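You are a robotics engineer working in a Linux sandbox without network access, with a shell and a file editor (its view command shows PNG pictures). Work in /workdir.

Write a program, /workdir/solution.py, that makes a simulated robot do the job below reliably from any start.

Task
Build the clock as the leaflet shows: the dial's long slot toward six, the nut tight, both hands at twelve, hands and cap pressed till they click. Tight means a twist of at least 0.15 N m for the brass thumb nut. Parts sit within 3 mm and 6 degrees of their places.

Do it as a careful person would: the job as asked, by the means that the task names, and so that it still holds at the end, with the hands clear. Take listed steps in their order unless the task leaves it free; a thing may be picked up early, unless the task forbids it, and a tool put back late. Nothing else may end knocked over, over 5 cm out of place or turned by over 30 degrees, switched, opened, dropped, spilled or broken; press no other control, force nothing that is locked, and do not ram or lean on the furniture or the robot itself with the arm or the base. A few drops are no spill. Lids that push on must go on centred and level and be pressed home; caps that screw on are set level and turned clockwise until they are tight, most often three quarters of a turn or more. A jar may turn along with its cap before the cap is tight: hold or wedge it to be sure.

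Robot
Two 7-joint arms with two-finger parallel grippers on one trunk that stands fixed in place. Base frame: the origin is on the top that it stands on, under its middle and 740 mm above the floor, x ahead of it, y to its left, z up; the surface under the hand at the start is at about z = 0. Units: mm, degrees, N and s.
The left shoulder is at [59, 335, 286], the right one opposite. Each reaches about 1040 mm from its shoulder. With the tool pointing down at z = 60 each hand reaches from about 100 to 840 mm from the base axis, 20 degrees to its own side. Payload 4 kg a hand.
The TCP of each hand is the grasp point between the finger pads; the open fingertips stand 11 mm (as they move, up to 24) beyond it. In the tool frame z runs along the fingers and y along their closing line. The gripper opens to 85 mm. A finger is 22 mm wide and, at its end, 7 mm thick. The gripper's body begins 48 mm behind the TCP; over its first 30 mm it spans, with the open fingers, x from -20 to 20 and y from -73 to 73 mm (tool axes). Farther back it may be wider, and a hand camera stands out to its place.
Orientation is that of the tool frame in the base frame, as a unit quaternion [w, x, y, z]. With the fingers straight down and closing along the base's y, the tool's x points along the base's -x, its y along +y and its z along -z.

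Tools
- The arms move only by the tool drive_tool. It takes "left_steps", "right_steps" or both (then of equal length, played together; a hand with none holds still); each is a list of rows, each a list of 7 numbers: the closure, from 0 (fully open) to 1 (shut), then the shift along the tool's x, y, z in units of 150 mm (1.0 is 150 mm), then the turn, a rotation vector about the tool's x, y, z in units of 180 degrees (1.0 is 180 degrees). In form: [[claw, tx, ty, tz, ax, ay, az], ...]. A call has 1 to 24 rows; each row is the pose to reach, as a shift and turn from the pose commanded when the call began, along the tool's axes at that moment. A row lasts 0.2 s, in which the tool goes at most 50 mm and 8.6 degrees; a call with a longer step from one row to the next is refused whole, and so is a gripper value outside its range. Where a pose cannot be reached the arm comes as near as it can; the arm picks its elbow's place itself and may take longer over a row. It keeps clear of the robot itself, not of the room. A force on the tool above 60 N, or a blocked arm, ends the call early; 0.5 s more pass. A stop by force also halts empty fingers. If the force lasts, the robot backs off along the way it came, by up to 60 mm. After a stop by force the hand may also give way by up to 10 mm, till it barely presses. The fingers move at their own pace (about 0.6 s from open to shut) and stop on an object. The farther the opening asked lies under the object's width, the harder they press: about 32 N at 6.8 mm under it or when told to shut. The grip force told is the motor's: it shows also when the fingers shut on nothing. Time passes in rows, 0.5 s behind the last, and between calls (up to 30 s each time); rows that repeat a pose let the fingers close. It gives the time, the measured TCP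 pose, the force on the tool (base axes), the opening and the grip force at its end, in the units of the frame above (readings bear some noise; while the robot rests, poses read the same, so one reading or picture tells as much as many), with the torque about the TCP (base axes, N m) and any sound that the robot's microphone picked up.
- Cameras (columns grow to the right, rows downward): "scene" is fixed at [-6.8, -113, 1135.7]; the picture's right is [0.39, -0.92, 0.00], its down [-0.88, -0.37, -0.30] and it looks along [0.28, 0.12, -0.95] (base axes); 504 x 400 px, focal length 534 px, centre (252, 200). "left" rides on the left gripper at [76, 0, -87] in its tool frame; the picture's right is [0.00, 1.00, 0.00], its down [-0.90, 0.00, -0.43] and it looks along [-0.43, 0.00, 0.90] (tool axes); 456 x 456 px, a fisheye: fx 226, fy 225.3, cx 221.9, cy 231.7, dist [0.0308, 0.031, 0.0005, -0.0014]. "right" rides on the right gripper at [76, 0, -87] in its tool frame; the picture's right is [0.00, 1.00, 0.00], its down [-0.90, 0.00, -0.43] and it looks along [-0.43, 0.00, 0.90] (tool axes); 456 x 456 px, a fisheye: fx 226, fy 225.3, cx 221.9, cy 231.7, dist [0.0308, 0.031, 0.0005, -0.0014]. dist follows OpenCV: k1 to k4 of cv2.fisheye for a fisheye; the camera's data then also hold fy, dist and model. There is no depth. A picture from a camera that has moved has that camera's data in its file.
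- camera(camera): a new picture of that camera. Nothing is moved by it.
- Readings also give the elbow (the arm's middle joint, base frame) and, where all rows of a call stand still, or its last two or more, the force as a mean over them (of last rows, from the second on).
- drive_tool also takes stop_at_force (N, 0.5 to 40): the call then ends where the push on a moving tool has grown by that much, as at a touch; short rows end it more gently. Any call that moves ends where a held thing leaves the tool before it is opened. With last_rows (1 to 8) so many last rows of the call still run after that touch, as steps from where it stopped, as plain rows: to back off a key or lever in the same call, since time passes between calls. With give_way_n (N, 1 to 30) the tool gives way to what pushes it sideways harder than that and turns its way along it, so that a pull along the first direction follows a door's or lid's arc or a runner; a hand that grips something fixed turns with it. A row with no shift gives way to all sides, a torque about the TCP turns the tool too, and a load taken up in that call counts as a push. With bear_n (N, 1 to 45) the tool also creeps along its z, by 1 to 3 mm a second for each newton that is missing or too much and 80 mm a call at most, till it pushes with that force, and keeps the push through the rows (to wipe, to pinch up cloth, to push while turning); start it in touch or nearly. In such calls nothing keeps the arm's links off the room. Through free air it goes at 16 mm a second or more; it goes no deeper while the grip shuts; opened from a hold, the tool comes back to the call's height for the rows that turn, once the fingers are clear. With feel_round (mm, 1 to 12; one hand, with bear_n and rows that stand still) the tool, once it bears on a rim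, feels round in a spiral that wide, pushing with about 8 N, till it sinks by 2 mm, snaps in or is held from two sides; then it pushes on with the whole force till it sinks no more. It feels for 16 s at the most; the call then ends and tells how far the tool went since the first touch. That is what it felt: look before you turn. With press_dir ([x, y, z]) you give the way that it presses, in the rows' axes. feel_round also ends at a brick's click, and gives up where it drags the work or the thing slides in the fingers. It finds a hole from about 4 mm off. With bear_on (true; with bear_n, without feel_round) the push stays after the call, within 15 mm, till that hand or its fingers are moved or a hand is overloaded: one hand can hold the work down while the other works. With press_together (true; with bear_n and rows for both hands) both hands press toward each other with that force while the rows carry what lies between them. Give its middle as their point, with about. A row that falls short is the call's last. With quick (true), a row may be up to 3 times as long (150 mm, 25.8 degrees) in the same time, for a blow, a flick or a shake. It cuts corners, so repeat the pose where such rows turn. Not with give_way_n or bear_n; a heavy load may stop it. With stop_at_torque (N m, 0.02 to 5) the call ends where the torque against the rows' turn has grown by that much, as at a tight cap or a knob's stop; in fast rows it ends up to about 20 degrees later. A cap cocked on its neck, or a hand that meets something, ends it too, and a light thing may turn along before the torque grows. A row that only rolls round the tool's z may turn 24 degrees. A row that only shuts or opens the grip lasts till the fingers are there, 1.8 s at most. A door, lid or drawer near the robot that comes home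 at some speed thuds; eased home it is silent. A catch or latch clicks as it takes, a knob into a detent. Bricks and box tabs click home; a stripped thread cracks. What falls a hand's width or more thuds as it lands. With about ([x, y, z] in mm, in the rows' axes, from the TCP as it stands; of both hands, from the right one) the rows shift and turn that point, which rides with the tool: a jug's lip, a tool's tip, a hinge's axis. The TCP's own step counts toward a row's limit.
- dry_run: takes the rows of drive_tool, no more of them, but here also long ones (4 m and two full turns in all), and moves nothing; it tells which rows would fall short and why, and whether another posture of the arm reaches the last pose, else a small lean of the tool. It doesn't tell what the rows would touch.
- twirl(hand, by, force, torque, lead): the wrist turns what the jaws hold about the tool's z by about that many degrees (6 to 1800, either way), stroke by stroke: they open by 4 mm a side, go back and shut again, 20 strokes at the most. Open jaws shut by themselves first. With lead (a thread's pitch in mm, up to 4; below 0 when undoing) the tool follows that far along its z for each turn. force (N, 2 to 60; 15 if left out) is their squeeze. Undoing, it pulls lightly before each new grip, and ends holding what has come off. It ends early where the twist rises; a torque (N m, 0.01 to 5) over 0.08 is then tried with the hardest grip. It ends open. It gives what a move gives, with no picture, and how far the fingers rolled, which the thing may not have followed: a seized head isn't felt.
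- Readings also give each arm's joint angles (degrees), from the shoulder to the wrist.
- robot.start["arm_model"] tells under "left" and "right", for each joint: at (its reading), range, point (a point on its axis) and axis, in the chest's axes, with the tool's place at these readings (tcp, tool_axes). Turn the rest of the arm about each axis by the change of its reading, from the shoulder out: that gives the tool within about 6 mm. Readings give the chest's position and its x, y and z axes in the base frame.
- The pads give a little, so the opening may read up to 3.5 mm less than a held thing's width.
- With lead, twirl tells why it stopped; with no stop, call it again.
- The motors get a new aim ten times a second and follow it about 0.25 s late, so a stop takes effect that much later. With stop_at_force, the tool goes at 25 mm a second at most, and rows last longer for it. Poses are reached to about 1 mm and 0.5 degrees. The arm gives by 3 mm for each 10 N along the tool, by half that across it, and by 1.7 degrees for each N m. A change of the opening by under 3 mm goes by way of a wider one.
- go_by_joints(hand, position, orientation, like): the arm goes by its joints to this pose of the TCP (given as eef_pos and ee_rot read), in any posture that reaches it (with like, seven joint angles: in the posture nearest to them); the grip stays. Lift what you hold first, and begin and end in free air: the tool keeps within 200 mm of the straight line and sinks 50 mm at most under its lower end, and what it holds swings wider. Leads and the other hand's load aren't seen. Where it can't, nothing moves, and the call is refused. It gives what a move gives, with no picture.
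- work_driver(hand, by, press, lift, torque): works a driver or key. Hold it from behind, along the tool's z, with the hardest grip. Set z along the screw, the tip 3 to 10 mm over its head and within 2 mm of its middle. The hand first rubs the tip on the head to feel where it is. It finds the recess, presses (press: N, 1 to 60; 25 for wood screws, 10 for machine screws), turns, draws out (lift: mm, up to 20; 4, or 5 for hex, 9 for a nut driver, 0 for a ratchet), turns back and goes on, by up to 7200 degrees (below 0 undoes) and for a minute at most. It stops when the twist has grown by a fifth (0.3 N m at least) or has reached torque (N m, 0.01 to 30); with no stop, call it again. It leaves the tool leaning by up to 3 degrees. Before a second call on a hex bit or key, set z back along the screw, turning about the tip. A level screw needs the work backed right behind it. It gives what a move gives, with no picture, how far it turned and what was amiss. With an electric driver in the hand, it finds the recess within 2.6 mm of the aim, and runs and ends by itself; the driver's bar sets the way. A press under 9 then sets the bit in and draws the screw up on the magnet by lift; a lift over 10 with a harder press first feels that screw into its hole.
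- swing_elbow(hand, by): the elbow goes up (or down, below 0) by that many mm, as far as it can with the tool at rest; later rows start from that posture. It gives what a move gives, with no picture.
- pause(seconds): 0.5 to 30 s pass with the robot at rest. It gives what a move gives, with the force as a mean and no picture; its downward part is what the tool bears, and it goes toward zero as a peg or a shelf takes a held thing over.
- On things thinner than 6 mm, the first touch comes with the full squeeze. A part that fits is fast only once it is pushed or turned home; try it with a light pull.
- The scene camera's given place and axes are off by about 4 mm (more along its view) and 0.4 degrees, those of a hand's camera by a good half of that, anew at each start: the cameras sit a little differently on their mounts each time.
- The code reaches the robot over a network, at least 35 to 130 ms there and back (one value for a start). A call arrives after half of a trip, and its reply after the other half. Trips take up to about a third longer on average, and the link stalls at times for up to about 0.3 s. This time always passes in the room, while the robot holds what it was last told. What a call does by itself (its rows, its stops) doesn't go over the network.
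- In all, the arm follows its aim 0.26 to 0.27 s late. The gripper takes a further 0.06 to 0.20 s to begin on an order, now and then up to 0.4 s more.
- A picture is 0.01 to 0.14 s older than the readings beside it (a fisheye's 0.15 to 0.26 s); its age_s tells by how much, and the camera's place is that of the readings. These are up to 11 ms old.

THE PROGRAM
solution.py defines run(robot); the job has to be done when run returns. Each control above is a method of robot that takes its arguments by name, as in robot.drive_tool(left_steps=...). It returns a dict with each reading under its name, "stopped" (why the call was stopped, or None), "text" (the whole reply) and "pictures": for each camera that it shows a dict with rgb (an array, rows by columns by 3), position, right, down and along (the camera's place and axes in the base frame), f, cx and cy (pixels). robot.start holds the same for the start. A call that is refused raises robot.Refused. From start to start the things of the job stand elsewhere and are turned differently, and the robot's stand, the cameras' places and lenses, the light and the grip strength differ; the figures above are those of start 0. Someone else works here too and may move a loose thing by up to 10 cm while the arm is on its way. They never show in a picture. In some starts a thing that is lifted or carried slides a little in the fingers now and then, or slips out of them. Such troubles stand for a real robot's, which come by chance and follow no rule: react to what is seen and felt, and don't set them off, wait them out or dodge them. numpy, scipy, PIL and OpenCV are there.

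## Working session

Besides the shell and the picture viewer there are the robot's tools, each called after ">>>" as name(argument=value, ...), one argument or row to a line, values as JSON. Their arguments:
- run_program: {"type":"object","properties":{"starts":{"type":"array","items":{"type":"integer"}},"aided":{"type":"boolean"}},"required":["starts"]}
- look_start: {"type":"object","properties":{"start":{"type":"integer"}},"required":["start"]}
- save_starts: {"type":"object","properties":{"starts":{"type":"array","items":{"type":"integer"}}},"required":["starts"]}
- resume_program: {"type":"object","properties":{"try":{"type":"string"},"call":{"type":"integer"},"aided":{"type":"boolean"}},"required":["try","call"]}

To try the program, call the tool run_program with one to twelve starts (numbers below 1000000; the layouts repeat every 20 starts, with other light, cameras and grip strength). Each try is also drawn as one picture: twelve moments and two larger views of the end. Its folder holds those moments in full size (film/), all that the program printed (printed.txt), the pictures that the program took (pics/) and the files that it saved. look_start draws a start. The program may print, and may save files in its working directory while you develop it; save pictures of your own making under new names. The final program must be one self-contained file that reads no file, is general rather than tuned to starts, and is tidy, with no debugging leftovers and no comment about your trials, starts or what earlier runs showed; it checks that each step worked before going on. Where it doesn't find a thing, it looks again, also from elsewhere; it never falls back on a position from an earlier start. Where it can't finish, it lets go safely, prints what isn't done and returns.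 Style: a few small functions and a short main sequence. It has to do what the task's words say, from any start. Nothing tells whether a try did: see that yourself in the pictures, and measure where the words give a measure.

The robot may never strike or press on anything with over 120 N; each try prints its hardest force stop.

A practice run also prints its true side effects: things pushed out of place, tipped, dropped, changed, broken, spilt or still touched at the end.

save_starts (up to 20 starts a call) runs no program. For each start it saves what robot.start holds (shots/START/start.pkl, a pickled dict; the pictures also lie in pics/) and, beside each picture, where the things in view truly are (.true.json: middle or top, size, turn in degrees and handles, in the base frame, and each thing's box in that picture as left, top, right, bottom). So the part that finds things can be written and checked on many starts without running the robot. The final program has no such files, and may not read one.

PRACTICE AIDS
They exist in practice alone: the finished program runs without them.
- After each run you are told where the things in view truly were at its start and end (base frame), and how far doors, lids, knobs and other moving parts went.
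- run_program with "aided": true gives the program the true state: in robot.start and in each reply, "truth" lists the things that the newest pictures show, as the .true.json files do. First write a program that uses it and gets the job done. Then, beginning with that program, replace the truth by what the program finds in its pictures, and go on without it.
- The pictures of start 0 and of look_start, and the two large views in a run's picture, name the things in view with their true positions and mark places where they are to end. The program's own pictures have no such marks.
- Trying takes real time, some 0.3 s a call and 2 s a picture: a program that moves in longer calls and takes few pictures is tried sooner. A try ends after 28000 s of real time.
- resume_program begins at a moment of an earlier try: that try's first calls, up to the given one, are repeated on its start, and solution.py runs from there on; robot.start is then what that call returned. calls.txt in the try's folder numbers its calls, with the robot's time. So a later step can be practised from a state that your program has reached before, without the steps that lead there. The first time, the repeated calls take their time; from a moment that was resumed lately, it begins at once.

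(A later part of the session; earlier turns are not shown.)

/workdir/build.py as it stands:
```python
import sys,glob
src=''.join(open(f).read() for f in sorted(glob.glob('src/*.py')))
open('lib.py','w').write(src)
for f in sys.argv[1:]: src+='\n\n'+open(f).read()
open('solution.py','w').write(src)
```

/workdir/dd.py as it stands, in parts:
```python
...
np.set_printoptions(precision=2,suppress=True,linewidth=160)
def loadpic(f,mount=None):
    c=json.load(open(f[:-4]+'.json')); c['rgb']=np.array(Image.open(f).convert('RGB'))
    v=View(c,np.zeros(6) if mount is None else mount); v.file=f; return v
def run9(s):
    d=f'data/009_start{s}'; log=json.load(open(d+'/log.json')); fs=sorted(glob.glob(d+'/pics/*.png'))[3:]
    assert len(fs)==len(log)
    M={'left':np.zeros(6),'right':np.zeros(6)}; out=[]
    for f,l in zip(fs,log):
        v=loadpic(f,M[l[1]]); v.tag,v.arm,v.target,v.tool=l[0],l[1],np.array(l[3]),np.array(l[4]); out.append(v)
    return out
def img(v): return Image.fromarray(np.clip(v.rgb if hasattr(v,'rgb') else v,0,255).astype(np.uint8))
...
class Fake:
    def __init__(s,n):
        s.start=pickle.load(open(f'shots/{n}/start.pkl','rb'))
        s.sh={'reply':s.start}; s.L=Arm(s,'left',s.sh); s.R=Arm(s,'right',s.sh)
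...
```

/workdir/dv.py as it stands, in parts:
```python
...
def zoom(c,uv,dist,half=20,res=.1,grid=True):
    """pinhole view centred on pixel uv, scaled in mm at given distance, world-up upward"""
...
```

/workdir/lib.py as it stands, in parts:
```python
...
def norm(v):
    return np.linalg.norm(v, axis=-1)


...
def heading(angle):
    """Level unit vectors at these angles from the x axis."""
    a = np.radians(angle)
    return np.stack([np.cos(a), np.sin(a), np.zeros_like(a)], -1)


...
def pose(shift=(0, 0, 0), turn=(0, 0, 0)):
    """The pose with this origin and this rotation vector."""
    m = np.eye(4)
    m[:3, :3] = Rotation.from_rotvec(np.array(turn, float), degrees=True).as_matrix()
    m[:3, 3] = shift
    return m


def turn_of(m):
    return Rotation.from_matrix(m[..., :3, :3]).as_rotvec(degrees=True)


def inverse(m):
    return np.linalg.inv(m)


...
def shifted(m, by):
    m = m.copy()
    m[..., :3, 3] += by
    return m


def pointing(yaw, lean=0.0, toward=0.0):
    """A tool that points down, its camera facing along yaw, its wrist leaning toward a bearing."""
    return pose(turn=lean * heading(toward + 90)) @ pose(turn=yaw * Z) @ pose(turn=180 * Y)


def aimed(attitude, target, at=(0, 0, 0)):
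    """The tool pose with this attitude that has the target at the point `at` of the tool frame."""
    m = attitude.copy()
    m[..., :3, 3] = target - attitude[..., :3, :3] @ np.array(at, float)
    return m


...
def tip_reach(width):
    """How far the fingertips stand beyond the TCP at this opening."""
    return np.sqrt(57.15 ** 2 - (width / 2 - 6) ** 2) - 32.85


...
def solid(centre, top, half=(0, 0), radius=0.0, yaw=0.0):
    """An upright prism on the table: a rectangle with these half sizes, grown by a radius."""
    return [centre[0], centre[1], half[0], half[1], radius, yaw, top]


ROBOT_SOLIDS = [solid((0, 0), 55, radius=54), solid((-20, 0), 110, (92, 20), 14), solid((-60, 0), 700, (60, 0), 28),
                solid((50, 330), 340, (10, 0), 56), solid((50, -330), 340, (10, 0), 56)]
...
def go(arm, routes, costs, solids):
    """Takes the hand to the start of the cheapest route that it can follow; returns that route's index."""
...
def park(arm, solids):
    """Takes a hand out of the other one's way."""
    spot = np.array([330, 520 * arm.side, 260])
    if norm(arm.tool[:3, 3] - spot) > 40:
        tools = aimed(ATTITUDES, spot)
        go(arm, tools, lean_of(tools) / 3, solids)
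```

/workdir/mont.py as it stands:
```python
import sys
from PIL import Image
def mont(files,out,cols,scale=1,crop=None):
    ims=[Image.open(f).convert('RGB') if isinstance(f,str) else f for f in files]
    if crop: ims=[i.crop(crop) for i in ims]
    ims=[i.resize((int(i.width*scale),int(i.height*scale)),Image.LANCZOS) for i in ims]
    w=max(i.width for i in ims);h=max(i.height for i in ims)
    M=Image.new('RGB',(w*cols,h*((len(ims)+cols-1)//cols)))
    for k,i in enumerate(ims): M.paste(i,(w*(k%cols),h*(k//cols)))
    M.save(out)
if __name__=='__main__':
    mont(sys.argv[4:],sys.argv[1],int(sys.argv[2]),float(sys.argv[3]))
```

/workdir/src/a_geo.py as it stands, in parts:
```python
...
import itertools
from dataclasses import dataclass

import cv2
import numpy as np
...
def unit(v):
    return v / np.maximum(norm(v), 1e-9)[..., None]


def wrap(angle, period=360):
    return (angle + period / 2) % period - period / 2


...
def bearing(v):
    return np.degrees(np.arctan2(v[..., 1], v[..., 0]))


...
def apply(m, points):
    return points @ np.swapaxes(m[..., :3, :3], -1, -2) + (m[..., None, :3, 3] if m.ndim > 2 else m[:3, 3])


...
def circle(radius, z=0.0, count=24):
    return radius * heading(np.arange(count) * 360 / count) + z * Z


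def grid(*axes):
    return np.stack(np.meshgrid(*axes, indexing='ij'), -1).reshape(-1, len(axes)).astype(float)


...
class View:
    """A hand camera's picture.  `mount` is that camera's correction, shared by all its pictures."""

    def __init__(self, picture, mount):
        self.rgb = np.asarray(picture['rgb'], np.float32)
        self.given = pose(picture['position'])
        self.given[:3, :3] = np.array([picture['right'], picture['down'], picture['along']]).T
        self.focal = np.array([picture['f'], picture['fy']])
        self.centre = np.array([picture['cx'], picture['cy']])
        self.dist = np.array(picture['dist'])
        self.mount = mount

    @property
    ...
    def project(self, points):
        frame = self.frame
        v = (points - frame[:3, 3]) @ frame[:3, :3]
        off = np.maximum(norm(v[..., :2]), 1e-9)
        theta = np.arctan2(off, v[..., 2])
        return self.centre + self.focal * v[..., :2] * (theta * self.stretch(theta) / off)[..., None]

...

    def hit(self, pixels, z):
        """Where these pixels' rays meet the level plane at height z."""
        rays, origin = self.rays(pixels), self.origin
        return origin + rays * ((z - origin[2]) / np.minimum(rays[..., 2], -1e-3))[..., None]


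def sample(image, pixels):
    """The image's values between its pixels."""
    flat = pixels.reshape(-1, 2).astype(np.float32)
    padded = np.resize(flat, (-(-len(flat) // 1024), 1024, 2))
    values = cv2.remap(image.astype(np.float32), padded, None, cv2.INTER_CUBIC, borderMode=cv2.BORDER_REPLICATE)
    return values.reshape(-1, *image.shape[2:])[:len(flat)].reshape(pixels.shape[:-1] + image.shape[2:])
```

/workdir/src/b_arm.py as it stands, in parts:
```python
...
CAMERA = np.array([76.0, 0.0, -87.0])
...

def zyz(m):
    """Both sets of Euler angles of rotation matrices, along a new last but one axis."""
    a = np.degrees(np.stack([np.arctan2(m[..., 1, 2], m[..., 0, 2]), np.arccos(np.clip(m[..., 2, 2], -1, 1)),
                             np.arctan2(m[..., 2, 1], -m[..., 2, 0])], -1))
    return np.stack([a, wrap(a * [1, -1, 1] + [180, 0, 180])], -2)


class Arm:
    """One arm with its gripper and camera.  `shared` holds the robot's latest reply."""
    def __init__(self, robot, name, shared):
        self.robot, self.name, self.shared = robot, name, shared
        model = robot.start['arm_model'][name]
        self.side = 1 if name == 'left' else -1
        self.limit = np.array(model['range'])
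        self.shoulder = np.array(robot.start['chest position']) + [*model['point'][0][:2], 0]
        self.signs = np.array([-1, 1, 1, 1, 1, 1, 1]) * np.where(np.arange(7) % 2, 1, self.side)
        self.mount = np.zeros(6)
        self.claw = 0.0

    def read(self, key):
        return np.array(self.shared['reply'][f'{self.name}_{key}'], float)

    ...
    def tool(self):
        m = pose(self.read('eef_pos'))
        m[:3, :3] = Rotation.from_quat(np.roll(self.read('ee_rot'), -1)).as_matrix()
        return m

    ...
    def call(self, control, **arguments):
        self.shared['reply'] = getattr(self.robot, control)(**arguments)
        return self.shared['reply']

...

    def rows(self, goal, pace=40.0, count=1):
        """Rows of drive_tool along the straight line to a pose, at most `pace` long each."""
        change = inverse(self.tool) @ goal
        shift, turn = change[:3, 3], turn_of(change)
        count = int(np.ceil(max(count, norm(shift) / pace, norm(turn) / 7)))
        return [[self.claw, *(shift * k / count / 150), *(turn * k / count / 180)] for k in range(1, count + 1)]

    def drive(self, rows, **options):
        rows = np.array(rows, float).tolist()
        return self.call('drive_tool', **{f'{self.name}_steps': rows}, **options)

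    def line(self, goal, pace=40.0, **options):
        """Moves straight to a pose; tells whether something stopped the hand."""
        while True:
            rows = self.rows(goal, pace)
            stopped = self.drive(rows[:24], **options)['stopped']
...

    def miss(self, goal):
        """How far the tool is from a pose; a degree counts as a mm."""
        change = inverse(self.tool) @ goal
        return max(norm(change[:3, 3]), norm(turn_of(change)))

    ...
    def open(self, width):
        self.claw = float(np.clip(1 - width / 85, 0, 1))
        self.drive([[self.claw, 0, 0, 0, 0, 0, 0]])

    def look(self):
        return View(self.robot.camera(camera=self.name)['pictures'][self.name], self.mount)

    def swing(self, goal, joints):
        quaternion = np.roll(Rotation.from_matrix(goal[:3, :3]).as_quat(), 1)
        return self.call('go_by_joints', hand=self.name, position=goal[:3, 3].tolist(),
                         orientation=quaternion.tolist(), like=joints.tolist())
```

View /workdir/v/a.png

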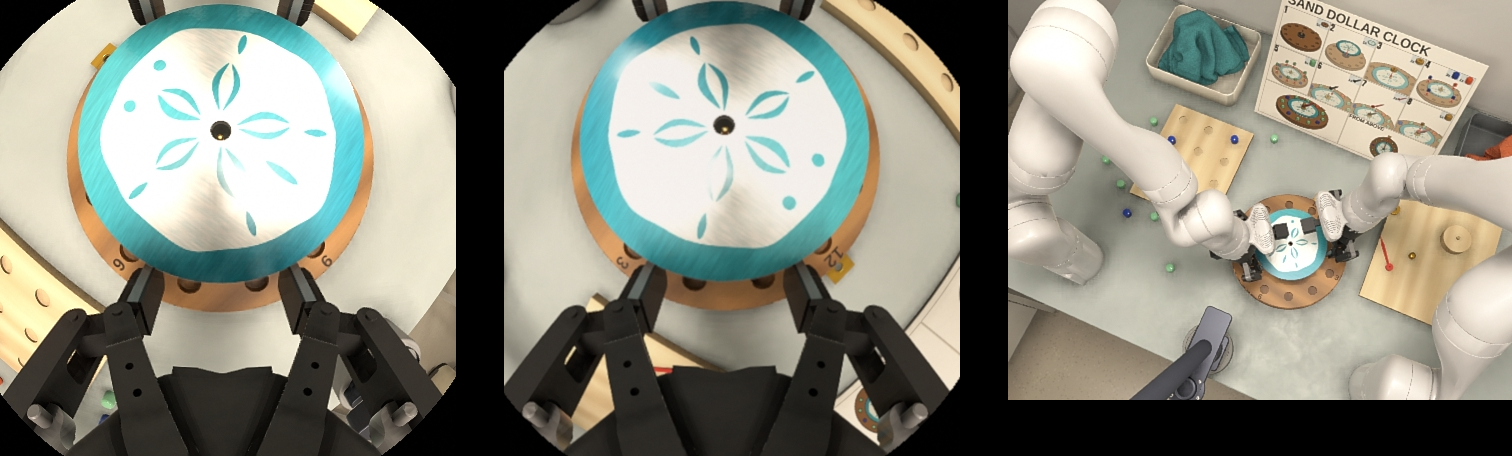

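```bash
cd /workdir && python3 - <<'EOF'
s=open('src/b_arm.py').read()
s=s.replace("""        self.claw = 0.0

    def read""","""        self.claw = 0.0
        self.aim = self.tool

    def read""")
a=s.index("    def rows(self"); b=s.index("    def miss(self")
s=s[:a]+'''    def rows(self, goal, pace=40.0, count=1):
        """Rows of drive_tool along the straight line to a pose, at most `pace` long each."""
        change = inverse(self.aim) @ goal
        shift, turn = change[:3, 3], turn_of(change)
        count = int(np.ceil(max(count, norm(shift) / pace, norm(turn) / 7)))
        return [[self.claw, *(shift * k / count / 150), *(turn * k / count / 180)] for k in range(1, count + 1)]

    def drive(self, rows, **options):
        return drive({self: rows}, **options)

    def line(self, goal, pace=40.0, **options):
        """Moves straight to a pose; tells whether something stopped the hand."""
        return move({self: goal}, pace, **options)

'''+s[b:]
s=s.replace("""        return self.call('go_by_joints', hand=self.name, position=goal[:3, 3].tolist(),
                         orientation=quaternion.tolist(), like=joints.tolist())
""","""        self.call('go_by_joints', hand=self.name, position=goal[:3, 3].tolist(),
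                  orientation=quaternion.tolist(), like=joints.tolist())
        self.aim = goal if self.miss(goal) < 2.5 else self.tool


def drive(rows, **options):
    \"\"\"Plays rows for one hand or both, and keeps track of the poses that are then commanded.\"\"\"
    steps = {f'{arm.name}_steps': np.array(rows[arm], float).tolist() for arm in rows}
    reply = next(iter(rows)).call('drive_tool', **steps, **options)
    for arm in rows:
        last = np.array(rows[arm][-1])
        arm.aim = arm.aim @ pose(last[1:4] * 150, last[4:] * 180)
        if reply['stopped'] or 'bear_n' in options or arm.miss(arm.aim) > 5 + norm(arm.read('contact_force')) / 3:
            arm.aim = arm.tool
    return reply


def move(goals, pace=40.0, **options):
    \"\"\"Moves hands straight to their poses, in step; tells whether something stopped them.\"\"\"
    for _ in range(4):
        count = max(len(arm.rows(goals[arm], pace)) for arm in goals)
        stopped = drive({arm: arm.rows(goals[arm], pace, count)[:24] for arm in goals}, **options)['stopped']
        if stopped or count <= 24:
            break
    return bool(stopped)
""")
open('src/b_arm.py','w').write(s)
EOF
cat > t/h.py <<'EOF'
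np.set_printoptions(precision=1,suppress=True,linewidth=160)
def say(tag,*arms):
    r=arms[0].shared['reply']
    print(tag,r['stopped'] or '',*[f"{a.tool[:3,3].round(1)} F{a.read('contact_force')} w{a.width}" for a in arms])
def setup(robot):
    sh={'reply':robot.start}; A=Arm(robot,'left',sh),Arm(robot,'right',sh)
    for a in A: a.claw=float(np.clip(1-a.width/85,0,1))
    return A
def text(a): print('   TEXT',' | '.join(l for l in a.shared['reply']['text'].splitlines() if not l.startswith(('left_','right_','chest','time'))))
def tr(a,key): print([(t['name'],t['centre'],t['yaw'],t['tilt']) for t in a.shared['reply'].get('truth',[]) if key in t['name']])
EOF
cat > t/e2.py <<'EOF'
def run(robot):
    L,R=A=setup(robot)
    for a in A: a.claw=1-66/85
    print([k for k in robot.start])
    for k,dz in enumerate([10,8,4,3,3,2,2,2,2,2]):
        move({a:shifted(a.aim,-dz*Z) for a in A},3); say(k,*A)
        if L.read('contact_force')[2]+R.read('contact_force')[2]>6: break
    L.look(); R.look(); L.call('pause',seconds=.5); tr(L,'dial'); text(L)
    u=heading(125)
    move({a:shifted(a.aim,a.side*u*10) for a in A},1.5); say('part',*A)
    move({a:shifted(a.aim,20*Z) for a in A},10); 
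    L.look(); R.look()
EOF
python3 build.py t/h.py t/e2.py
```

```text
(no output)
```

>>> resume_program(
  try="012_start0",
  call=20,
  aided=true,
)

```text
start 0: the program ran to its end; ended at 47 s after 17 calls; force stops 0; side effects: clock dial is still touched; picture: runs/013_start0/film.png
truly, at the start (base frame, mm): oak clock back middle [266.0, -74.0, 33.0], turned -98.0 degrees; orange glass bead middle [374.0, 392.0, 10.0], turned -69.0 degrees; green glass bead middle [417.0, 334.0, 10.0], turned 152.0 degrees; green glass bead middle [120.0, 146.0, 10.0], turned 112.0 degrees; blue glass bead middle [445.0, 139.0, 19.0], turned -90.0 degrees; green glass bead middle [209.0, 229.0, 10.0], turned 162.0 degrees; green glass bead middle [486.0, 57.0, 10.0], turned 160.0 degrees; blue glass bead middle [387.0, 271.0, 19.0], turned -90.0 degrees; green glass bead middle [208.0, 138.0, 10.0], turned 48.0 degrees; green glass bead middle [307.0, 329.0, 10.0], turned -13.0 degrees; blue glass bead middle [193.0, 288.0, 10.0], turned 42.0 degrees; green glass bead middle [247.0, 332.0, 10.0], turned 88.0 degrees; green glass bead middle [288.0, 391.0, 10.0], turned 4.0 degrees; sand dollar dial middle [413.0, -395.0, 38.0], turned -90.0 degrees; brass thumb nut middle [429.0, -253.0, 17.0], turned 113.0 degrees; short hour hand middle [363.0, -539.0, 3.0], turned 39.0 degrees
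truly, at the end (base frame, mm): oak clock back middle [266.0, -76.0, 33.0], turned -98.0 degrees; orange glass bead middle [374.0, 392.0, 10.0], turned -69.0 degrees; green glass bead middle [417.0, 334.0, 10.0], turned 152.0 degrees; green glass bead middle [120.0, 146.0, 10.0], turned 112.0 degrees; blue glass bead middle [445.0, 139.0, 19.0], turned -90.0 degrees; green glass bead middle [209.0, 229.0, 10.0], turned 162.0 degrees; green glass bead middle [486.0, 57.0, 10.0], turned 160.0 degrees; blue glass bead middle [387.0, 271.0, 19.0], turned -90.0 degrees; blue glass bead middle [193.0, 288.0, 10.0], turned 42.0 degrees; green glass bead middle [247.0, 332.0, 10.0], turned 88.0 degrees; sand dollar dial middle [253.0, -75.0, 53.0], turned -89.0 degrees; brass thumb nut middle [429.0, -253.0, 17.0], turned 113.0 degrees; long minute hand middle [329.0, -266.0, 15.0], turned -56.0 degrees; brass centre cap middle [345.0, -321.0, 18.0], turned 104.0 degrees; dial board middle [358.0, -365.0, 22.0], turned -90.0 degrees; bead board middle [358.0, 205.0, 6.0], turned -90.0 degrees
['stopped', 'text', 'time', 'left_eef_pos', 'left_ee_rot', 'left_contact_force', 'left_ft_torque', 'left_gripper_width', 'left_finger_force', 'left_joint angles', 'left_elbow', 'right_eef_pos', 'right_ee_rot', 'right_contact_force', 'right_ft_torque', 'right_gripper_width', 'right_finger_force', 'right_joint angles', 'right_elbow', "left joints allow a turn about the tool's z of", "right joints allow a turn about the tool's z of", 'chest position', 'chest axes', 'truth', 'pictures', 'arm_model']
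0  [208.1  -9.5  69.2] F[-11.2  15.4  -1.1] w67.2 [ 299.3 -136.9   69. ] F[ 11.6 -14.1   0.5] w66.8
1  [207.9  -9.6  61.9] F[-12.1  14.9  -0.6] w67.2 [ 298.9 -137.4   60.6] F[ 11.8 -14.1  -0.4] w66.8
2  [207.3 -10.1  58. ] F[-11.2  14.3  -1.3] w67.2 [ 298.4 -137.9   57.3] F[ 11.5 -13.5   0. ] w66.8
3  [208.  -10.1  55.2] F[-10.8  13.7  -1.6] w67.2 [ 299.  -137.4   54.1] F[ 10.4 -13.8   0.4] w66.8
4  [207.9  -9.7  53. ] F[-11.2  15.1   2.6] w67.2 [ 299.2 -137.4   52.1] F[ 10.6 -12.2   2. ] w66.8
5  [208.1  -9.7  50.3] F[-10.7  13.9  -1.2] w67.2 [ 299.2 -137.3   49.2] F[ 11.7 -13.8   0.6] w66.8
6  [208.   -9.8  48.4] F[-10.3  14.   -0.8] w67.2 [ 298.8 -137.5   47.4] F[ 11.8 -12.9  -0.8] w66.8
7  [207.8  -9.6  46.2] F[-11.5  14.9   0. ] w67.2 [ 298.7 -137.3   45.1] F[ 12.  -14.5  -0.4] w66.8
8  [207.6  -9.8  44.3] F[-11.3  12.6  -1.2] w67.2 [ 298.6 -137.5   43.2] F[ 11.3 -13.2  -0.2] w66.8
9  [207.7  -9.7  42.3] F[-10.4  13.6  -1. ] w67.2 [ 298.3 -137.5   41.3] F[ 10.4 -13.   -0.5] w66.8
[('sand dollar dial', [253.0, -74.0, 38.0], -89.0, 0)]
   TEXT 
part stopped in row 7 (right hand): the held thing left the tool; the commanded pose is now the measured one [207.1  -9.2  42.9] F[ 0.3 -0.1 -0.5] w66.0 [ 299.  -140.2   43.1] F[ 0.7 -0.7 -0.3] w66.1
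```

```bash
cd /workdir && tail -9 runs/013_start0/calls.txt; cat > t/e3.py <<'EOF'
def run(robot):
    L,R=A=setup(robot)
    for a in A: a.claw=1-66/85
    for k,dz in enumerate([1.5,1.5]):
        move({a:shifted(a.aim,-dz*Z) for a in A},3); say(k,*A)
        if L.read('contact_force')[2]+R.read('contact_force')[2]>4: break
    for a in A: a.claw=0
    drive({a:[[0,0,0,0,0,0,0]] for a in A}); say('open',*A)
    u=heading(125)
    move({a:shifted(a.aim,a.side*u*10) for a in A},3); say('part',*A)
    move({a:shifted(a.aim,a.side*u*20+80*Z) for a in A},20); 
    S=ROBOT_SOLIDS+[solid((253,-73),70,radius=127)]
    park(L,S)
    n=np.array([429,-253,12.]); b=np.array([253.5,-73.6,0])
    R.open(40)
    att=pointing(0)
    g=aimed(att,n+1.5*Z,(0,0,tip_reach(24)))
    go(R,[[shifted(g,50*Z),g]],0,S); tr(R,'dial')
    R.line(g,15); R.open(0); say('grip',R); print(R.read('finger_force'))
    R.line(shifted(g,60*Z),20); R.look()
    h=aimed(att,b+(72+1.5)*Z,(0,0,tip_reach(24)))
    R.line(h,30); R.look(); R.call('pause',seconds=.5); tr(R,'nut'); say('over',R)
    R.line(shifted(h,-35*Z),2,stop_at_force=3); say('down',R); R.look(); R.call('pause',seconds=.5); tr(R,'nut');text(R)
EOF
python3 build.py t/h.py t/e3.py
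```

```text
29 41.1 s drive_tool
30 41.9 s drive_tool
31 42.0 s camera
32 42.1 s camera
33 43.2 s pause
34 45.2 s drive_tool
35 46.4 s drive_tool
36 46.4 s camera
37 46.5 s camera
```

>>> resume_program(
  try="013_start0",
  call=30,
  aided=true,
)

```text
start 0: the program ran to its end; ended at 69 s after 18 calls; force stops 0; side effects: clock nut is still touched; picture: runs/014_start0/film.png
truly, at the start (base frame, mm): oak clock back middle [266.0, -74.0, 33.0], turned -98.0 degrees; orange glass bead middle [374.0, 392.0, 10.0], turned -69.0 degrees; green glass bead middle [417.0, 334.0, 10.0], turned 152.0 degrees; green glass bead middle [120.0, 146.0, 10.0], turned 112.0 degrees; blue glass bead middle [445.0, 139.0, 19.0], turned -90.0 degrees; green glass bead middle [209.0, 229.0, 10.0], turned 162.0 degrees; green glass bead middle [486.0, 57.0, 10.0], turned 160.0 degrees; blue glass bead middle [387.0, 271.0, 19.0], turned -90.0 degrees; green glass bead middle [208.0, 138.0, 10.0], turned 48.0 degrees; green glass bead middle [307.0, 329.0, 10.0], turned -13.0 degrees; blue glass bead middle [193.0, 288.0, 10.0], turned 42.0 degrees; green glass bead middle [247.0, 332.0, 10.0], turned 88.0 degrees; green glass bead middle [288.0, 391.0, 10.0], turned 4.0 degrees; sand dollar dial middle [413.0, -395.0, 38.0], turned -90.0 degrees; brass thumb nut middle [429.0, -253.0, 17.0], turned 113.0 degrees; short hour hand middle [363.0, -539.0, 3.0], turned 39.0 degrees
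truly, at the end (base frame, mm): oak clock back middle [269.0, -73.0, 33.0], turned -98.0 degrees; orange glass bead middle [374.0, 392.0, 10.0], turned -69.0 degrees; green glass bead middle [417.0, 334.0, 10.0], turned 152.0 degrees; green glass bead middle [120.0, 146.0, 10.0], turned 112.0 degrees; blue glass bead middle [445.0, 139.0, 19.0], turned -90.0 degrees; green glass bead middle [209.0, 229.0, 10.0], turned 162.0 degrees; green glass bead middle [486.0, 57.0, 10.0], turned 160.0 degrees; blue glass bead middle [387.0, 271.0, 19.0], turned -90.0 degrees; green glass bead middle [208.0, 138.0, 10.0], turned 48.0 degrees; green glass bead middle [307.0, 329.0, 10.0], turned -13.0 degrees; blue glass bead middle [193.0, 288.0, 10.0], turned 42.0 degrees; green glass bead middle [247.0, 332.0, 10.0], turned 88.0 degrees; green glass bead middle [288.0, 391.0, 10.0], turned 4.0 degrees; sand dollar dial middle [257.0, -71.0, 36.0], turned -89.0 degrees; brass thumb nut middle [253.0, -74.0, 71.0], turned 113.0 degrees; short hour hand middle [363.0, -539.0, 3.0], turned 39.0 degrees
0  [207.7  -9.9  41.1] F[-10.6  14.1   0.2] w67.6 [ 298.4 -137.5   41.1] F[ 11.8 -12.7   3.9] w66.8
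open  [211.3 -13.4  42.6] F[-6.3  8.5  0.1] w85.1 [ 295.2 -135.5   39.5] F[ 4.6 -9.6 -0.9] w85.3
part  [208.6 -10.2  42.8] F[-0.2 -0.6  0. ] w85.1 [ 297.7 -139.9   39.2] F[-0.1  0.   0.3] w84.8
[('sand dollar dial', [257.0, -71.0, 36.0], -89.0, 0), ('dial board', [358.0, -365.0, 22.0], -90.0, 0)]
grip  [ 429.2 -252.8   37.5] F[-0.1 -0.4  0.9] w23.7
32.0
[('brass thumb nut', [253.0, -74.0, 76.0], 113.0, 0), ('long minute hand', [329.0, -266.0, 15.0], -56.0, 0)]
over  [253.1 -74.1  97.2] F[-0.3  0.2 -0.3] w23.7
down stopped in row 5 (right hand): the force on the tool changed by as much as was asked; the commanded pose now lies on the row's line, as far along as the tool got [253.7 -73.6  92.3] F[-0.1 -0.2  0.8] w23.7
[('brass thumb nut', [253.0, -74.0, 71.0], 113.0, 0), ('long minute hand', [329.0, -266.0, 15.0], -56.0, 0)]
   TEXT
```

```bash
cd /workdir
python3 - <<'EOF'
s=open('src/b_arm.py').read()
a=s.index("        last = np.array(rows[arm][-1])"); b=s.index("    return reply\n\n\ndef move")
s=s[:a]+'''        path = np.vstack([np.zeros(6), np.array(rows[arm])[:, 1:]]) * np.repeat([150, 180], 3)
        if reply['stopped']:
            path = ndimage.zoom(path, (20, 1), order=1)
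            change = inverse(arm.aim) @ arm.tool
            path = path[:norm(path - [*change[:3, 3], *turn_of(change)]).argmin() + 1]
        arm.aim = arm.aim @ pose(path[-1, :3], path[-1, 3:])
        astray = arm.miss(arm.aim) > 4 + norm(arm.read('contact_force')) / 2
        if astray or 'now the measured one' in str(reply['stopped']) or 'bear_n' in options:
            arm.aim = arm.tool
'''+s[b:]
open('src/b_arm.py','w').write(s)
EOF
grep -n . runs/014_start0/calls.txt | tail -9
cat > t/e4.py <<'EOF'
def run(robot):
    L,R=A=setup(robot); R.claw=1
    b=np.array([256.7,-71.3,0]); att=pointing(0)
    h=aimed(att,b+(72+1.5)*Z,(0,0,tip_reach(24)))
    R.line(h,30); say('over',R)
    R.line(shifted(h,-35*Z),2,stop_at_force=3); say('down',R); R.look(); R.call('pause',seconds=.5); tr(R,'nut');text(R)
    R.drive([[1,0,0,0,0,0,0]]*3,bear_n=6,feel_round=4); say('feel',R); text(R); tr(R,'nut');tr(R,'oak'); R.look()
    for k in range(3):
        R.call('twirl',hand='right',by=360,force=15,torque=.2,lead=1.5); say('twirl',R); text(R); R.call('pause',seconds=.5); tr(R,'nut'); tr(R,'oak');tr(R,'sand')
    R.look()
EOF
python3 build.py t/h.py t/e4.py
```

```text
40:40 61.3 s drive_tool
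41:41 62.5 s drive_tool
42:42 62.6 s camera
43:43 65.1 s drive_tool
44:44 65.2 s camera
45:45 66.3 s pause
46:46 67.8 s drive_tool
47:47 67.9 s camera
48:48 69.0 s pause
```

>>> resume_program(
  try="014_start0",
  call=43,
  aided=true,
)

```text
start 0: the program ran to its end; ended at 178 s after 13 calls; force stops 0; side effects: none; picture: runs/015_start0/film.png
truly, at the start (base frame, mm): oak clock back middle [266.0, -74.0, 33.0], turned -98.0 degrees; orange glass bead middle [374.0, 392.0, 10.0], turned -69.0 degrees; green glass bead middle [417.0, 334.0, 10.0], turned 152.0 degrees; green glass bead middle [120.0, 146.0, 10.0], turned 112.0 degrees; blue glass bead middle [445.0, 139.0, 19.0], turned -90.0 degrees; green glass bead middle [209.0, 229.0, 10.0], turned 162.0 degrees; green glass bead middle [486.0, 57.0, 10.0], turned 160.0 degrees; blue glass bead middle [387.0, 271.0, 19.0], turned -90.0 degrees; green glass bead middle [208.0, 138.0, 10.0], turned 48.0 degrees; green glass bead middle [307.0, 329.0, 10.0], turned -13.0 degrees; blue glass bead middle [193.0, 288.0, 10.0], turned 42.0 degrees; green glass bead middle [247.0, 332.0, 10.0], turned 88.0 degrees; green glass bead middle [288.0, 391.0, 10.0], turned 4.0 degrees; sand dollar dial middle [413.0, -395.0, 38.0], turned -90.0 degrees; brass thumb nut middle [429.0, -253.0, 17.0], turned 113.0 degrees; short hour hand middle [363.0, -539.0, 3.0], turned 39.0 degrees
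truly, at the end (base frame, mm): oak clock back middle [269.0, -73.0, 33.0], turned -102.0 degrees; orange glass bead middle [374.0, 392.0, 10.0], turned -69.0 degrees; green glass bead middle [417.0, 334.0, 10.0], turned 152.0 degrees; green glass bead middle [120.0, 146.0, 10.0], turned 112.0 degrees; blue glass bead middle [445.0, 139.0, 19.0], turned -90.0 degrees; green glass bead middle [209.0, 229.0, 10.0], turned 162.0 degrees; green glass bead middle [486.0, 57.0, 10.0], turned 160.0 degrees; blue glass bead middle [387.0, 271.0, 19.0], turned -90.0 degrees; green glass bead middle [208.0, 138.0, 10.0], turned 48.0 degrees; green glass bead middle [307.0, 329.0, 10.0], turned -13.0 degrees; blue glass bead middle [193.0, 288.0, 10.0], turned 42.0 degrees; green glass bead middle [247.0, 332.0, 10.0], turned 88.0 degrees; green glass bead middle [288.0, 391.0, 10.0], turned 4.0 degrees; sand dollar dial middle [256.0, -70.0, 36.0], turned -92.0 degrees; brass thumb nut middle [257.0, -70.0, 46.0], turned 105.0 degrees; short hour hand middle [363.0, -539.0, 3.0], turned 39.0 degrees
over  [257.7 -71.7  97.9] F[ 0.1 -0.6 -0.7] w23.7
down stopped in row 15 (right hand): the force on the tool changed by as much as was asked; the commanded pose now lies on the row's line, as far along as the tool got [257.3 -71.5  70.8] F[ 0.3 -0.3  0.5] w23.7
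[('brass thumb nut', [257.0, -72.0, 50.0], 110.0, 0)]
   TEXT 
feel  [256.5 -71.8  69.6] F[-2.6 -3.3  7.9] w23.2
   TEXT right joints allow a turn about the tool's z of: [360.0, -120.0] | the right tool went since the first touch: [-0.8, -0.4, -1.2]
[('brass thumb nut', [256.0, -72.0, 50.0], 105.0, 0)]
[('oak clock back', [268.0, -75.0, 33.0], -102.0, 0)]
twirl  [256.9 -69.9  68. ] F[ 0.5  0.3 -0.1] w35.2
   TEXT fingers rolled: 360.0 | strokes: 3
[('brass thumb nut', [257.0, -70.0, 49.0], 105.0, 0)]
[('oak clock back', [269.0, -73.0, 33.0], -102.0, 0)]
[('sand dollar dial', [257.0, -70.0, 36.0], -92.0, 0)]
twirl  [257.5 -69.8  66.9] F[ 0.   0.5 -1. ] w35.2
   TEXT fingers rolled: 360.0 | strokes: 4
[('brass thumb nut', [257.0, -70.0, 48.0], 106.0, 0)]
[('oak clock back', [269.0, -72.0, 33.0], -102.0, 0)]
[('sand dollar dial', [257.0, -70.0, 36.0], -92.0, 0)]
twirl  [256.8 -70.1  65.5] F[0.4 0.6 0.1] w35.2
   TEXT fingers rolled: 360.0 | strokes: 4
[('brass thumb nut', [257.0, -70.0, 46.0], 105.0, 0)]
[('oak clock back', [269.0, -73.0, 33.0], -102.0, 0)]
[('sand dollar dial', [256.0, -70.0, 36.0], -92.0, 0)]
```

```bash
cd /workdir && tail -4 runs/015_start0/calls.txt
cat > t/e5.py <<'EOF'
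def run(robot):
    L,R=A=setup(robot)
    for k in range(6):
        r=R.call('twirl',hand='right',by=360,force=15,torque=.2,lead=1.25); say('twirl',R); text(R); R.call('pause',seconds=.5); tr(R,'nut'); tr(R,'oak');tr(R,'sand')
        if r['fingers rolled']<340: break
    print({k:v for k,v in r.items() if not k.startswith(('left','right','chest','truth','pict','text'))})
    R.look()
EOF
python3 build.py t/h.py t/e5.py
```

```text
53 144.3 s pause
54 176.4 s twirl
55 177.5 s pause
56 177.5 s camera
```

>>> resume_program(
  try="015_start0",
  call=55,
  aided=true,
)

```text
start 0: the program ran to its end; ended at 289 s after 9 calls; force stops 0; side effects: none; picture: runs/016_start0/film.png
truly, at the start (base frame, mm): oak clock back middle [266.0, -74.0, 33.0], turned -98.0 degrees; orange glass bead middle [374.0, 392.0, 10.0], turned -69.0 degrees; green glass bead middle [417.0, 334.0, 10.0], turned 152.0 degrees; green glass bead middle [120.0, 146.0, 10.0], turned 112.0 degrees; blue glass bead middle [445.0, 139.0, 19.0], turned -90.0 degrees; green glass bead middle [209.0, 229.0, 10.0], turned 162.0 degrees; green glass bead middle [486.0, 57.0, 10.0], turned 160.0 degrees; blue glass bead middle [387.0, 271.0, 19.0], turned -90.0 degrees; green glass bead middle [208.0, 138.0, 10.0], turned 48.0 degrees; green glass bead middle [307.0, 329.0, 10.0], turned -13.0 degrees; blue glass bead middle [193.0, 288.0, 10.0], turned 42.0 degrees; green glass bead middle [247.0, 332.0, 10.0], turned 88.0 degrees; green glass bead middle [288.0, 391.0, 10.0], turned 4.0 degrees; sand dollar dial middle [413.0, -395.0, 38.0], turned -90.0 degrees; brass thumb nut middle [429.0, -253.0, 17.0], turned 113.0 degrees; short hour hand middle [363.0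, -539.0, 3.0], turned 39.0 degrees
truly, at the end (base frame, mm): oak clock back middle [269.0, -72.0, 33.0], turned -102.0 degrees; orange glass bead middle [374.0, 392.0, 10.0], turned -69.0 degrees; green glass bead middle [417.0, 334.0, 10.0], turned 152.0 degrees; green glass bead middle [120.0, 146.0, 10.0], turned 112.0 degrees; blue glass bead middle [445.0, 139.0, 19.0], turned -90.0 degrees; green glass bead middle [209.0, 229.0, 10.0], turned 162.0 degrees; green glass bead middle [486.0, 57.0, 10.0], turned 160.0 degrees; blue glass bead middle [387.0, 271.0, 19.0], turned -90.0 degrees; green glass bead middle [208.0, 138.0, 10.0], turned 48.0 degrees; green glass bead middle [307.0, 329.0, 10.0], turned -13.0 degrees; blue glass bead middle [193.0, 288.0, 10.0], turned 42.0 degrees; green glass bead middle [247.0, 332.0, 10.0], turned 88.0 degrees; green glass bead middle [288.0, 391.0, 10.0], turned 4.0 degrees; sand dollar dial middle [256.0, -69.0, 36.0], turned -92.0 degrees; brass thumb nut middle [256.0, -69.0, 42.0], turned 97.0 degrees; short hour hand middle [363.0, -539.0, 3.0], turned 39.0 degrees
twirl  [256.3 -69.9  64.3] F[-0.4 -0.4  0.1] w35.3
   TEXT fingers rolled: 360.0 | strokes: 4
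[('brass thumb nut', [257.0, -69.0, 45.0], 105.0, 0)]
[('oak clock back', [269.0, -72.0, 33.0], -102.0, 0)]
[('sand dollar dial', [256.0, -70.0, 36.0], -92.0, 0)]
twirl  [256.1 -70.   63.6] F[0.5 0.4 0.1] w35.3
   TEXT fingers rolled: 360.0 | strokes: 4
[('brass thumb nut', [256.0, -69.0, 44.0], 106.0, 0)]
[('oak clock back', [269.0, -72.0, 33.0], -102.0, 0)]
[('sand dollar dial', [256.0, -70.0, 36.0], -92.0, 0)]
twirl  [256.6 -69.7  62.4] F[0.4 0.1 0. ] w35.3
   TEXT fingers rolled: 360.0 | strokes: 4
[('brass thumb nut', [256.0, -69.0, 43.0], 105.0, 0)]
[('oak clock back', [269.0, -72.0, 33.0], -102.0, 0)]
[('sand dollar dial', [256.0, -69.0, 36.0], -92.0, 0)]
twirl the twist at the wrist rose to the torque asked for [256.8 -69.6  62.5] F[ 1.  -0.9  0.2] w35.3
   TEXT fingers rolled: 2.0 | strokes: 2 | stopped: the twist at the wrist rose to the torque asked for
[('brass thumb nut', [256.0, -69.0, 42.0], 97.0, 0)]
[('oak clock back', [269.0, -72.0, 33.0], -102.0, 0)]
[('sand dollar dial', [256.0, -69.0, 36.0], -92.0, 0)]
{'stopped': 'the twist at the wrist rose to the torque asked for', 'time': 287.6, 'fingers rolled': 2.0, 'strokes': 2}
```

```bash
cd /workdir
python3 - <<'EOF'
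s=open('src/a_geo.py').read()
s=s.replace('''    def __init__(self, picture, mount):
''','''    def __init__(self, picture, mount, tool, width):
''').replace('''        self.mount = mount
''','''        self.mount, self.tool, self.width = mount, tool, width
''')
s=s.replace('''    def hit(self, pixels, z):''','''    def shows(self, pixels):
        """Which of these pixels lie in the picture and are not taken up by the hand itself."""
        column, row = np.moveaxis(np.round(pixels).astype(int), -1, 0)
        height, width = self.free.shape
        return self.free[np.clip(row, 0, height - 1), np.clip(column, 0, width - 1)] > 0

    @cached_property
    def free(self):
        free = np.zeros(self.rgb.shape[:2], np.uint8)
        cv2.circle(free, tuple(int(c) for c in self.centre), 250, 1, -1)
        free[:3] = free[-3:] = free[:, :3] = free[:, -3:] = 0
        for block in hand_blocks(self.width):
            cv2.fillConvexPoly(free, cv2.convexHull(self.project(apply(self.tool, block)).round().astype(np.int32)), 0)
        return free

    def hit(self, pixels, z):''')
s=s.replace("from dataclasses import dataclass\n","from dataclasses import dataclass\nfrom functools import cached_property\n")
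open('src/a_geo.py','w').write(s)
s=open('src/b_arm.py').read()
s=s.replace("['pictures'][self.name], self.mount)","['pictures'][self.name], self.mount, self.tool, self.width)")
s=s.replace('''def zyz(m):''','''def hand_blocks(width):
    """Corners, in the tool frame, of blocks that cover what the hand's camera sees of the hand."""
    tip, gap = tip_reach(width), width / 2
    half = [grid([-12, 12], [gap - 1, gap + 9], [tip + 1, tip - 38]),
            np.vstack([grid([-15, 15], [gap - 1, gap + 23], [tip - 39]), grid([-21, 21], [0, gap + 36], [tip - 85])]),
            grid([-21, 21], [30, 78], [-45, -90]), grid([-21, 40], [0, 50], [-66, -95])]
    return half + [block * [1, -1, 1] for block in half]


def zyz(m):''')
open('src/b_arm.py','w').write(s)
s=open('dd.py').read()
s=s.replace("def loadpic(f,mount=None):","def loadpic(f,mount=None,width=85):").replace("v=View(c,np.zeros(6) if mount is None else mount); v.file=f;","v=View(c,np.zeros(6) if mount is None else mount,None,width); v.tool=v.given@inverse(CAMF); v.file=f;")
s=s.replace("def loadpic","CAMF=np.eye(4); CAMF[:3,3]=CAMERA; CAMF[:3,:3]=np.array([[0,1,0],[-.9026,0,-.4305],[-.4305,0,.9026]]).T\ndef loadpic")
s=s.replace("np.array(l[4]); out","np.array(l[4]); v.width=85 if v.tag in('over','cal','dial') else 32; out")
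open('dd.py','w').write(s)
EOF
cat > src/d_see.py <<'EOF'


# ---------------------------------------------------------------- seeing

BACK_TOP, BACK_RADIUS, HUB_TOP = 22.0, 124.0, 34.0
SOCKET_RING, SOCKET_RADIUS = 100.0, 9.45
BRIGHT, BLUE = np.ones(3) / 3, np.array([0, 0, 1.0])


def plan_view(view, centre, half, step):
    """Points of a level square grid, their colours in the picture, and which of them it shows."""
    ticks = np.arange(-half, half + step / 2, step)
    points = centre + grid(ticks, ticks, [0]).reshape(len(ticks), len(ticks), 3)
    pixels = view.project(points)
    return points, sample(view.rgb, pixels).clip(0, 255), view.shows(pixels)


def warmth(rgb):
    """About 0 for the table, 0.13 for pine, 0.27 for oak and 0.4 for brass."""
    return (rgb[..., 0] - rgb[..., 2]) / (rgb.sum(-1) + 30)


def ring_mean(values, shown, step, inner, outer):
    """Around each cell, the mean of the shown values between two radii."""
    ticks = np.arange(-np.ceil(outer / step), np.ceil(outer / step) + 1) * step
    radius = np.hypot(*np.meshgrid(ticks, ticks))
    kernel = ((radius >= inner) & (radius <= outer)).astype(np.float32)
    total, count = (cv2.filter2D(v.astype(np.float32), -1, kernel / kernel.sum(), borderType=cv2.BORDER_CONSTANT)
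                    for v in (values * shown, shown))
    return total / np.maximum(count, 0.45)


def find_edges(view, points, tangents, mix, reach):
    """Near these points of an outline, the pixels where a mix of colours rises most steeply outward."""
    pixels = view.project(points)
    normals = unit((view.project(points + 0.1 * tangents) - pixels)[:, ::-1] * [-1, 1])
    steps = np.arange(-reach - 1, reach + 1.1, 0.25)
    profile = np.sum(sample(view.rgb, pixels[:, None] + steps[:, None] * normals[:, None]) * mix[:, None], -1)
    slope = ndimage.gaussian_filter1d(profile, 2, order=1)[:, 4:-4]
    peak = slope.argmax(1)
    inside = np.clip(peak, 1, slope.shape[1] - 2)
    a, b, c = (slope[np.arange(len(peak)), inside + k] for k in (-1, 0, 1))
    offset = steps[inside + 4] + 0.125 * (a - c) / np.minimum(a - 2 * b + c, -1e-6)
    good = (peak == inside) & (b > 0.5) & view.shows(pixels - 2 * normals) & view.shows(pixels + 2 * normals)
    return pixels + offset[:, None] * normals, normals, good


def fit_outline(views, outline, start, spread, reaches=(5, 3, 2, 1.5)):
    """Fits outline(values) -> (points, tangents, colour mix) to the edges in pictures.

    Returns the values and the share of the outline in view that lies on an edge.
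    """
    values = start = np.array(start, float)
    for reach in reaches:
        edges = [find_edges(view, *outline(values), reach) for view in views]

        def misses(trial):
            points = outline(trial)[0]
            return np.concatenate([np.sum((view.project(points) - pixels) * normals, -1)[good]
                                   for view, (pixels, normals, good) in zip(views, edges)])

        values = least_squares(lambda v: np.append(misses(v), 0.2 * (v - start) / spread), values,
                               loss='cauchy', f_scale=reach / 5).x
    on_edge = np.sum(np.abs(misses(values)) < 0.8)
    return values, on_edge / max(sum(view.shows(view.project(outline(values)[0])).sum() for view in views), 60)


def rings(centres, radius, mix, count):
    """The outline of level circles."""
    spokes = circle(1, 0, count)
    points = (np.reshape(centres, (-1, 1, 3)) + radius * spokes).reshape(-1, 3)
    return points, np.resize(np.cross(Z, spokes), points.shape), np.resize(mix, points.shape)


def joined(*outlines):
    return [np.vstack(part) for part in zip(*outlines)]


def level(x, y, yaw, z=0.0):
    return pose((x, y, z), yaw * Z)


def sockets(back):
    """The sockets' mouths, from twelve on clockwise.  The back's x axis points to twelve."""
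    return apply(back, SOCKET_RING * heading(-30.0 * np.arange(12)) + BACK_TOP * Z)


def back_outline(back, empty):
    return joined(rings(sockets(back)[empty], SOCKET_RADIUS, BRIGHT, 16),
                  rings(back[:3, 3] + BACK_TOP * Z, BACK_RADIUS, BLUE, 72))


def spot_back(view):
    """The rough pose of the oak back, up to a turn of whole hours; None if the picture lacks it."""
    points, rgb, shown = plan_view(view, view.origin * [1, 1, 0] + BACK_TOP * Z, 380, 2.5)
    oak = np.clip(warmth(rgb) / 0.22, 0, 1) * np.clip((rgb[..., 1] / (rgb[..., 0] + 1) - 0.4) / 0.1, 0, 1)
    score = ring_mean(oak, shown, 2.5, 100, 122) - ring_mean(oak, shown, 2.5, 127, 140)
    score = np.minimum(score, 0.5) + score
    score -= 1 - ring_mean(oak, shown, 2.5, 80, 122)
    centre = points[np.unravel_index(score.argmax(), score.shape)]
    if score.max() < 0.4:
        return None
    turns = np.arange(0, 360, 1.5)
    pixels = view.project(centre + SOCKET_RING * heading(turns)[:, None] + circle(5, 0, 6))
    red = np.log(sample(view.rgb[..., 0], pixels).clip(0) + 20).mean(1)
    shown = view.shows(pixels).all(1)
    wave = np.sum((red - red[shown].mean()) * shown * np.exp(12j * np.radians(turns)))
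    return level(*centre[:2], np.degrees(np.angle(-wave)) / 12)


def fit_back(views, back, empty, reaches=(6, 4, 2, 1.5)):
    """The back's exact pose near a rough one, and how well it fits."""
    values, share = fit_outline(views, lambda v: back_outline(level(*v), empty),
                                [*back[:2, 3], bearing(back[:3, 0])], 10, reaches)
    return level(*values), share


def turned_to_twelve(views, back):
    """The back's pose turned by whole hours so that its x axis points to the brass hanger."""
    patch = grid(np.arange(128, 148, 3), np.arange(-10, 11, 4), [1])
    options = [back @ level(0, 0, 30 * hour) for hour in range(12)]
    brass = np.zeros(12)
    for view in views:
        points = apply(np.array(options), patch)
        pixels = view.project(points)
        shown = view.shows(pixels) & (norm(view.hit(pixels, BACK_TOP)[..., :2] - back[:2, 3]) > BACK_RADIUS + 3)
        rgb = sample(view.rgb, pixels).clip(0)
        yellow = (warmth(rgb) > 0.27) & (rgb[..., 1] > 0.6 * rgb[..., 0])
        brass += np.sum(yellow & shown, 1) / np.maximum(shown.sum(1), 10) / len(views)
    order = np.argsort(brass)
    return options[order[-1]], brass[order[-1]] - brass[order[-2]]


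def calibrate(views, back, empty):
    """Corrects the mount of the camera that took these pictures of the back; returns the back's pose."""
    mount = views[0].mount

    def outline(values):
        mount[:] = values[3:]
        return back_outline(level(*values[:3]), empty)

    values, share = fit_outline(views, outline, [*back[:2, 3], bearing(back[:3, 0]), *mount],
                                np.array([10, 10, 10, 1, 1, 1, 0.05, 0.05, 0.05]), (8, 5, 3, 2, 1.5))
    return level(*values[:3]), share
EOF
python3 build.py && cat > t/tb.py <<'EOF'
import sys,time; sys.path.insert(0,'.')
from dd import *
ALL=np.arange(12)
for s in (0,6,8,15,17,18):
    V=run9(s)
    for arm in ('left','right'):
        o=[]
        for v in [v for v in V if v.arm==arm and v.tag in('over','cal','dial')]:
            t=time.time(); b=spot_back(v)
            if b is None: o.append(v.tag[0]+'-'); continue
            b2,q=fit_back([v],b,ALL); v.b=b2
            o.append(f"{v.tag[0]}({b2[0,3]:.0f},{b2[1,3]:.0f}) {norm(b2[:2,3]-b[:2,3]):.0f}/{wrap(bearing(b2[:3,0])-bearing(b[:3,0])):.0f} q{q:.2f}")
        C=[v for v in V if v.arm==arm and v.tag=='cal']; C=[v for v in C if norm(v.b[:2,3]-C[-1].b[:2,3])<15]
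        t=time.time(); b,q=calibrate(C,C[-1].b,ALL); b,m=turned_to_twelve(C,b)
        print(s,arm,' '.join(o[:6]));print('    ',b[:2,3],bearing(b[:3,0]).round(1),'q',round(q,2),'tab',round(m,2),C[0].mount,round(time.time()-t,1))
V=run9(0); o=[]
for v in (V[5],V[12],V[13]):
    im=v.rgb.copy(); im[v.free==0]=im[v.free==0]*.6+[100,0,0]; o.append(img(im))
mont(o,'v/a.png',3)
EOF
python3 t/tb.py
```

```text
0 left o- o- o(254,-77) 3/0 q0.84 o(255,-75) 3/0 q0.83 c(253,-75) 1/0 q0.79 c(255,-75) 2/0 q0.98
     [253.92 -73.14] -8.6 q 0.97 tab 0.79 [ 0.18 -0.09  0.86 -0.15  0.3   0.26] 0.2
0 right o(249,-71) 2/0 q0.89 o(249,-79) 4/2 q0.36 o(655,-416) 8/5 q0.30 o- c(249,-74) 1/0 q0.85 c(252,-77) 1/0 q0.98
     [252.94 -73.09] -7.5 q 0.94 tab 0.79 [ 0.45  2.4   2.28 -0.15  0.44 -0.74] 0.2
6 left o- o- o(248,-130) 5/1 q0.70 o(253,-130) 3/2 q0.59 c(249,-130) 0/0 q0.40 c(233,-107) 3/0 q0.31
     [ 232.25 -106.39] 0.1 q 0.97 tab 0.74 [ 1.04  1.74 -3.1  -0.37  0.25 -0.38] 0.2
6 right o(231,-104) 1/0 q0.84 o(231,-104) 7/-2 q0.70 o(555,-472) 1/-1 q0.22 o- c(231,-107) 1/0 q0.70 c(232,-109) 1/0 q0.80
     [ 233.49 -106.59] -0.1 q 0.96 tab 0.77 [-0.14 -0.24  1.55 -0.55  0.05  0.01] 0.2
8 left o- o- o(249,-141) 5/1 q0.67 o(253,-142) 3/2 q0.62 c(248,-144) 2/0 q0.35 c(250,-142) 3/0 q0.29
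     [ 249.32 -143.14] -3.1 q 0.98 tab 0.8 [ 1.05  1.51 -3.62  0.03  0.02  0.1 ] 0.2
8 right o(250,-142) 1/0 q0.93 o(251,-145) 4/-1 q0.83 o(552,-475) 2/-1 q0.24 o- c(250,-143) 2/0 q1.00 c(248,-143) 1/0 q0.99
     [ 248.36 -143.8 ] -3.3 q 0.93 tab 0.81 [ 0.21 -1.47 -0.76 -0.11 -0.24 -0.03] 0.2
15 left o- o- o(338,-220) 2/1 q0.24 o(348,-225) 2/-1 q0.41 c(349,-229) 2/0 q0.37 c(304,-206) 1/0 q0.43
     [ 307.21 -204.52] -0.1 q 0.92 tab 0.84 [-1.43  0.67  3.97 -0.47 -0.02 -0.1 ] 0.2
15 right o(307,-202) 0/1 q0.97 o(308,-206) 1/0 q0.92 o(309,-208) 13/6 q0.77 o(308,-209) 14/-7 q0.72 c(307,-208) 0/0 q0.96 c(310,-206) 2/0 q0.96
     [ 306.32 -204.99] 0.1 q 0.97 tab 0.79 [ 2.52 -0.65 -0.95 -0.02  0.15 -0.06] 0.2
17 left o- o- o(372,-152) 12/3 q0.81 o(374,-150) 1/0 q0.90 c(372,-151) 1/0 q0.79 c(375,-149) 0/-0 q0.68
     [ 372.45 -146.93] 175.7 q 0.98 tab 0.35 [ 1.98  1.16 -1.3  -0.05  0.3   0.31] 0.2
17 right o(372,-152) 3/0 q0.84 o(370,-146) 2/0 q0.79 o- o- c(369,-150) 2/0 q0.40 c(373,-151) 2/0 q0.44
     [ 372.24 -148.14] 175.7 q 0.96 tab 0.37 [2.23 1.86 3.72 0.25 0.11 0.02] 0.2
18 left o- o- o(353,-28) 6/-3 q0.80 o(352,-28) 2/0 q0.90 c(352,-29) 1/0 q0.94 c(351,-28) 1/0 q0.91
     [351.18 -29.52] 0.1 q 0.98 tab 0.77 [-0.85 -1.76  0.1  -0.04 -0.04  0.  ] 0.2
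18 right o(349,-30) 4/0 q0.89 o(350,-39) 1/2 q0.40 o- o- c(350,-32) 1/0 q0.95 c(353,-33) 1/0 q0.96
     [351.97 -30.24] 0.4 q 0.97 tab 0.83 [ 1.55  0.32  1.01 -0.22  0.27 -0.31] 0.2
```

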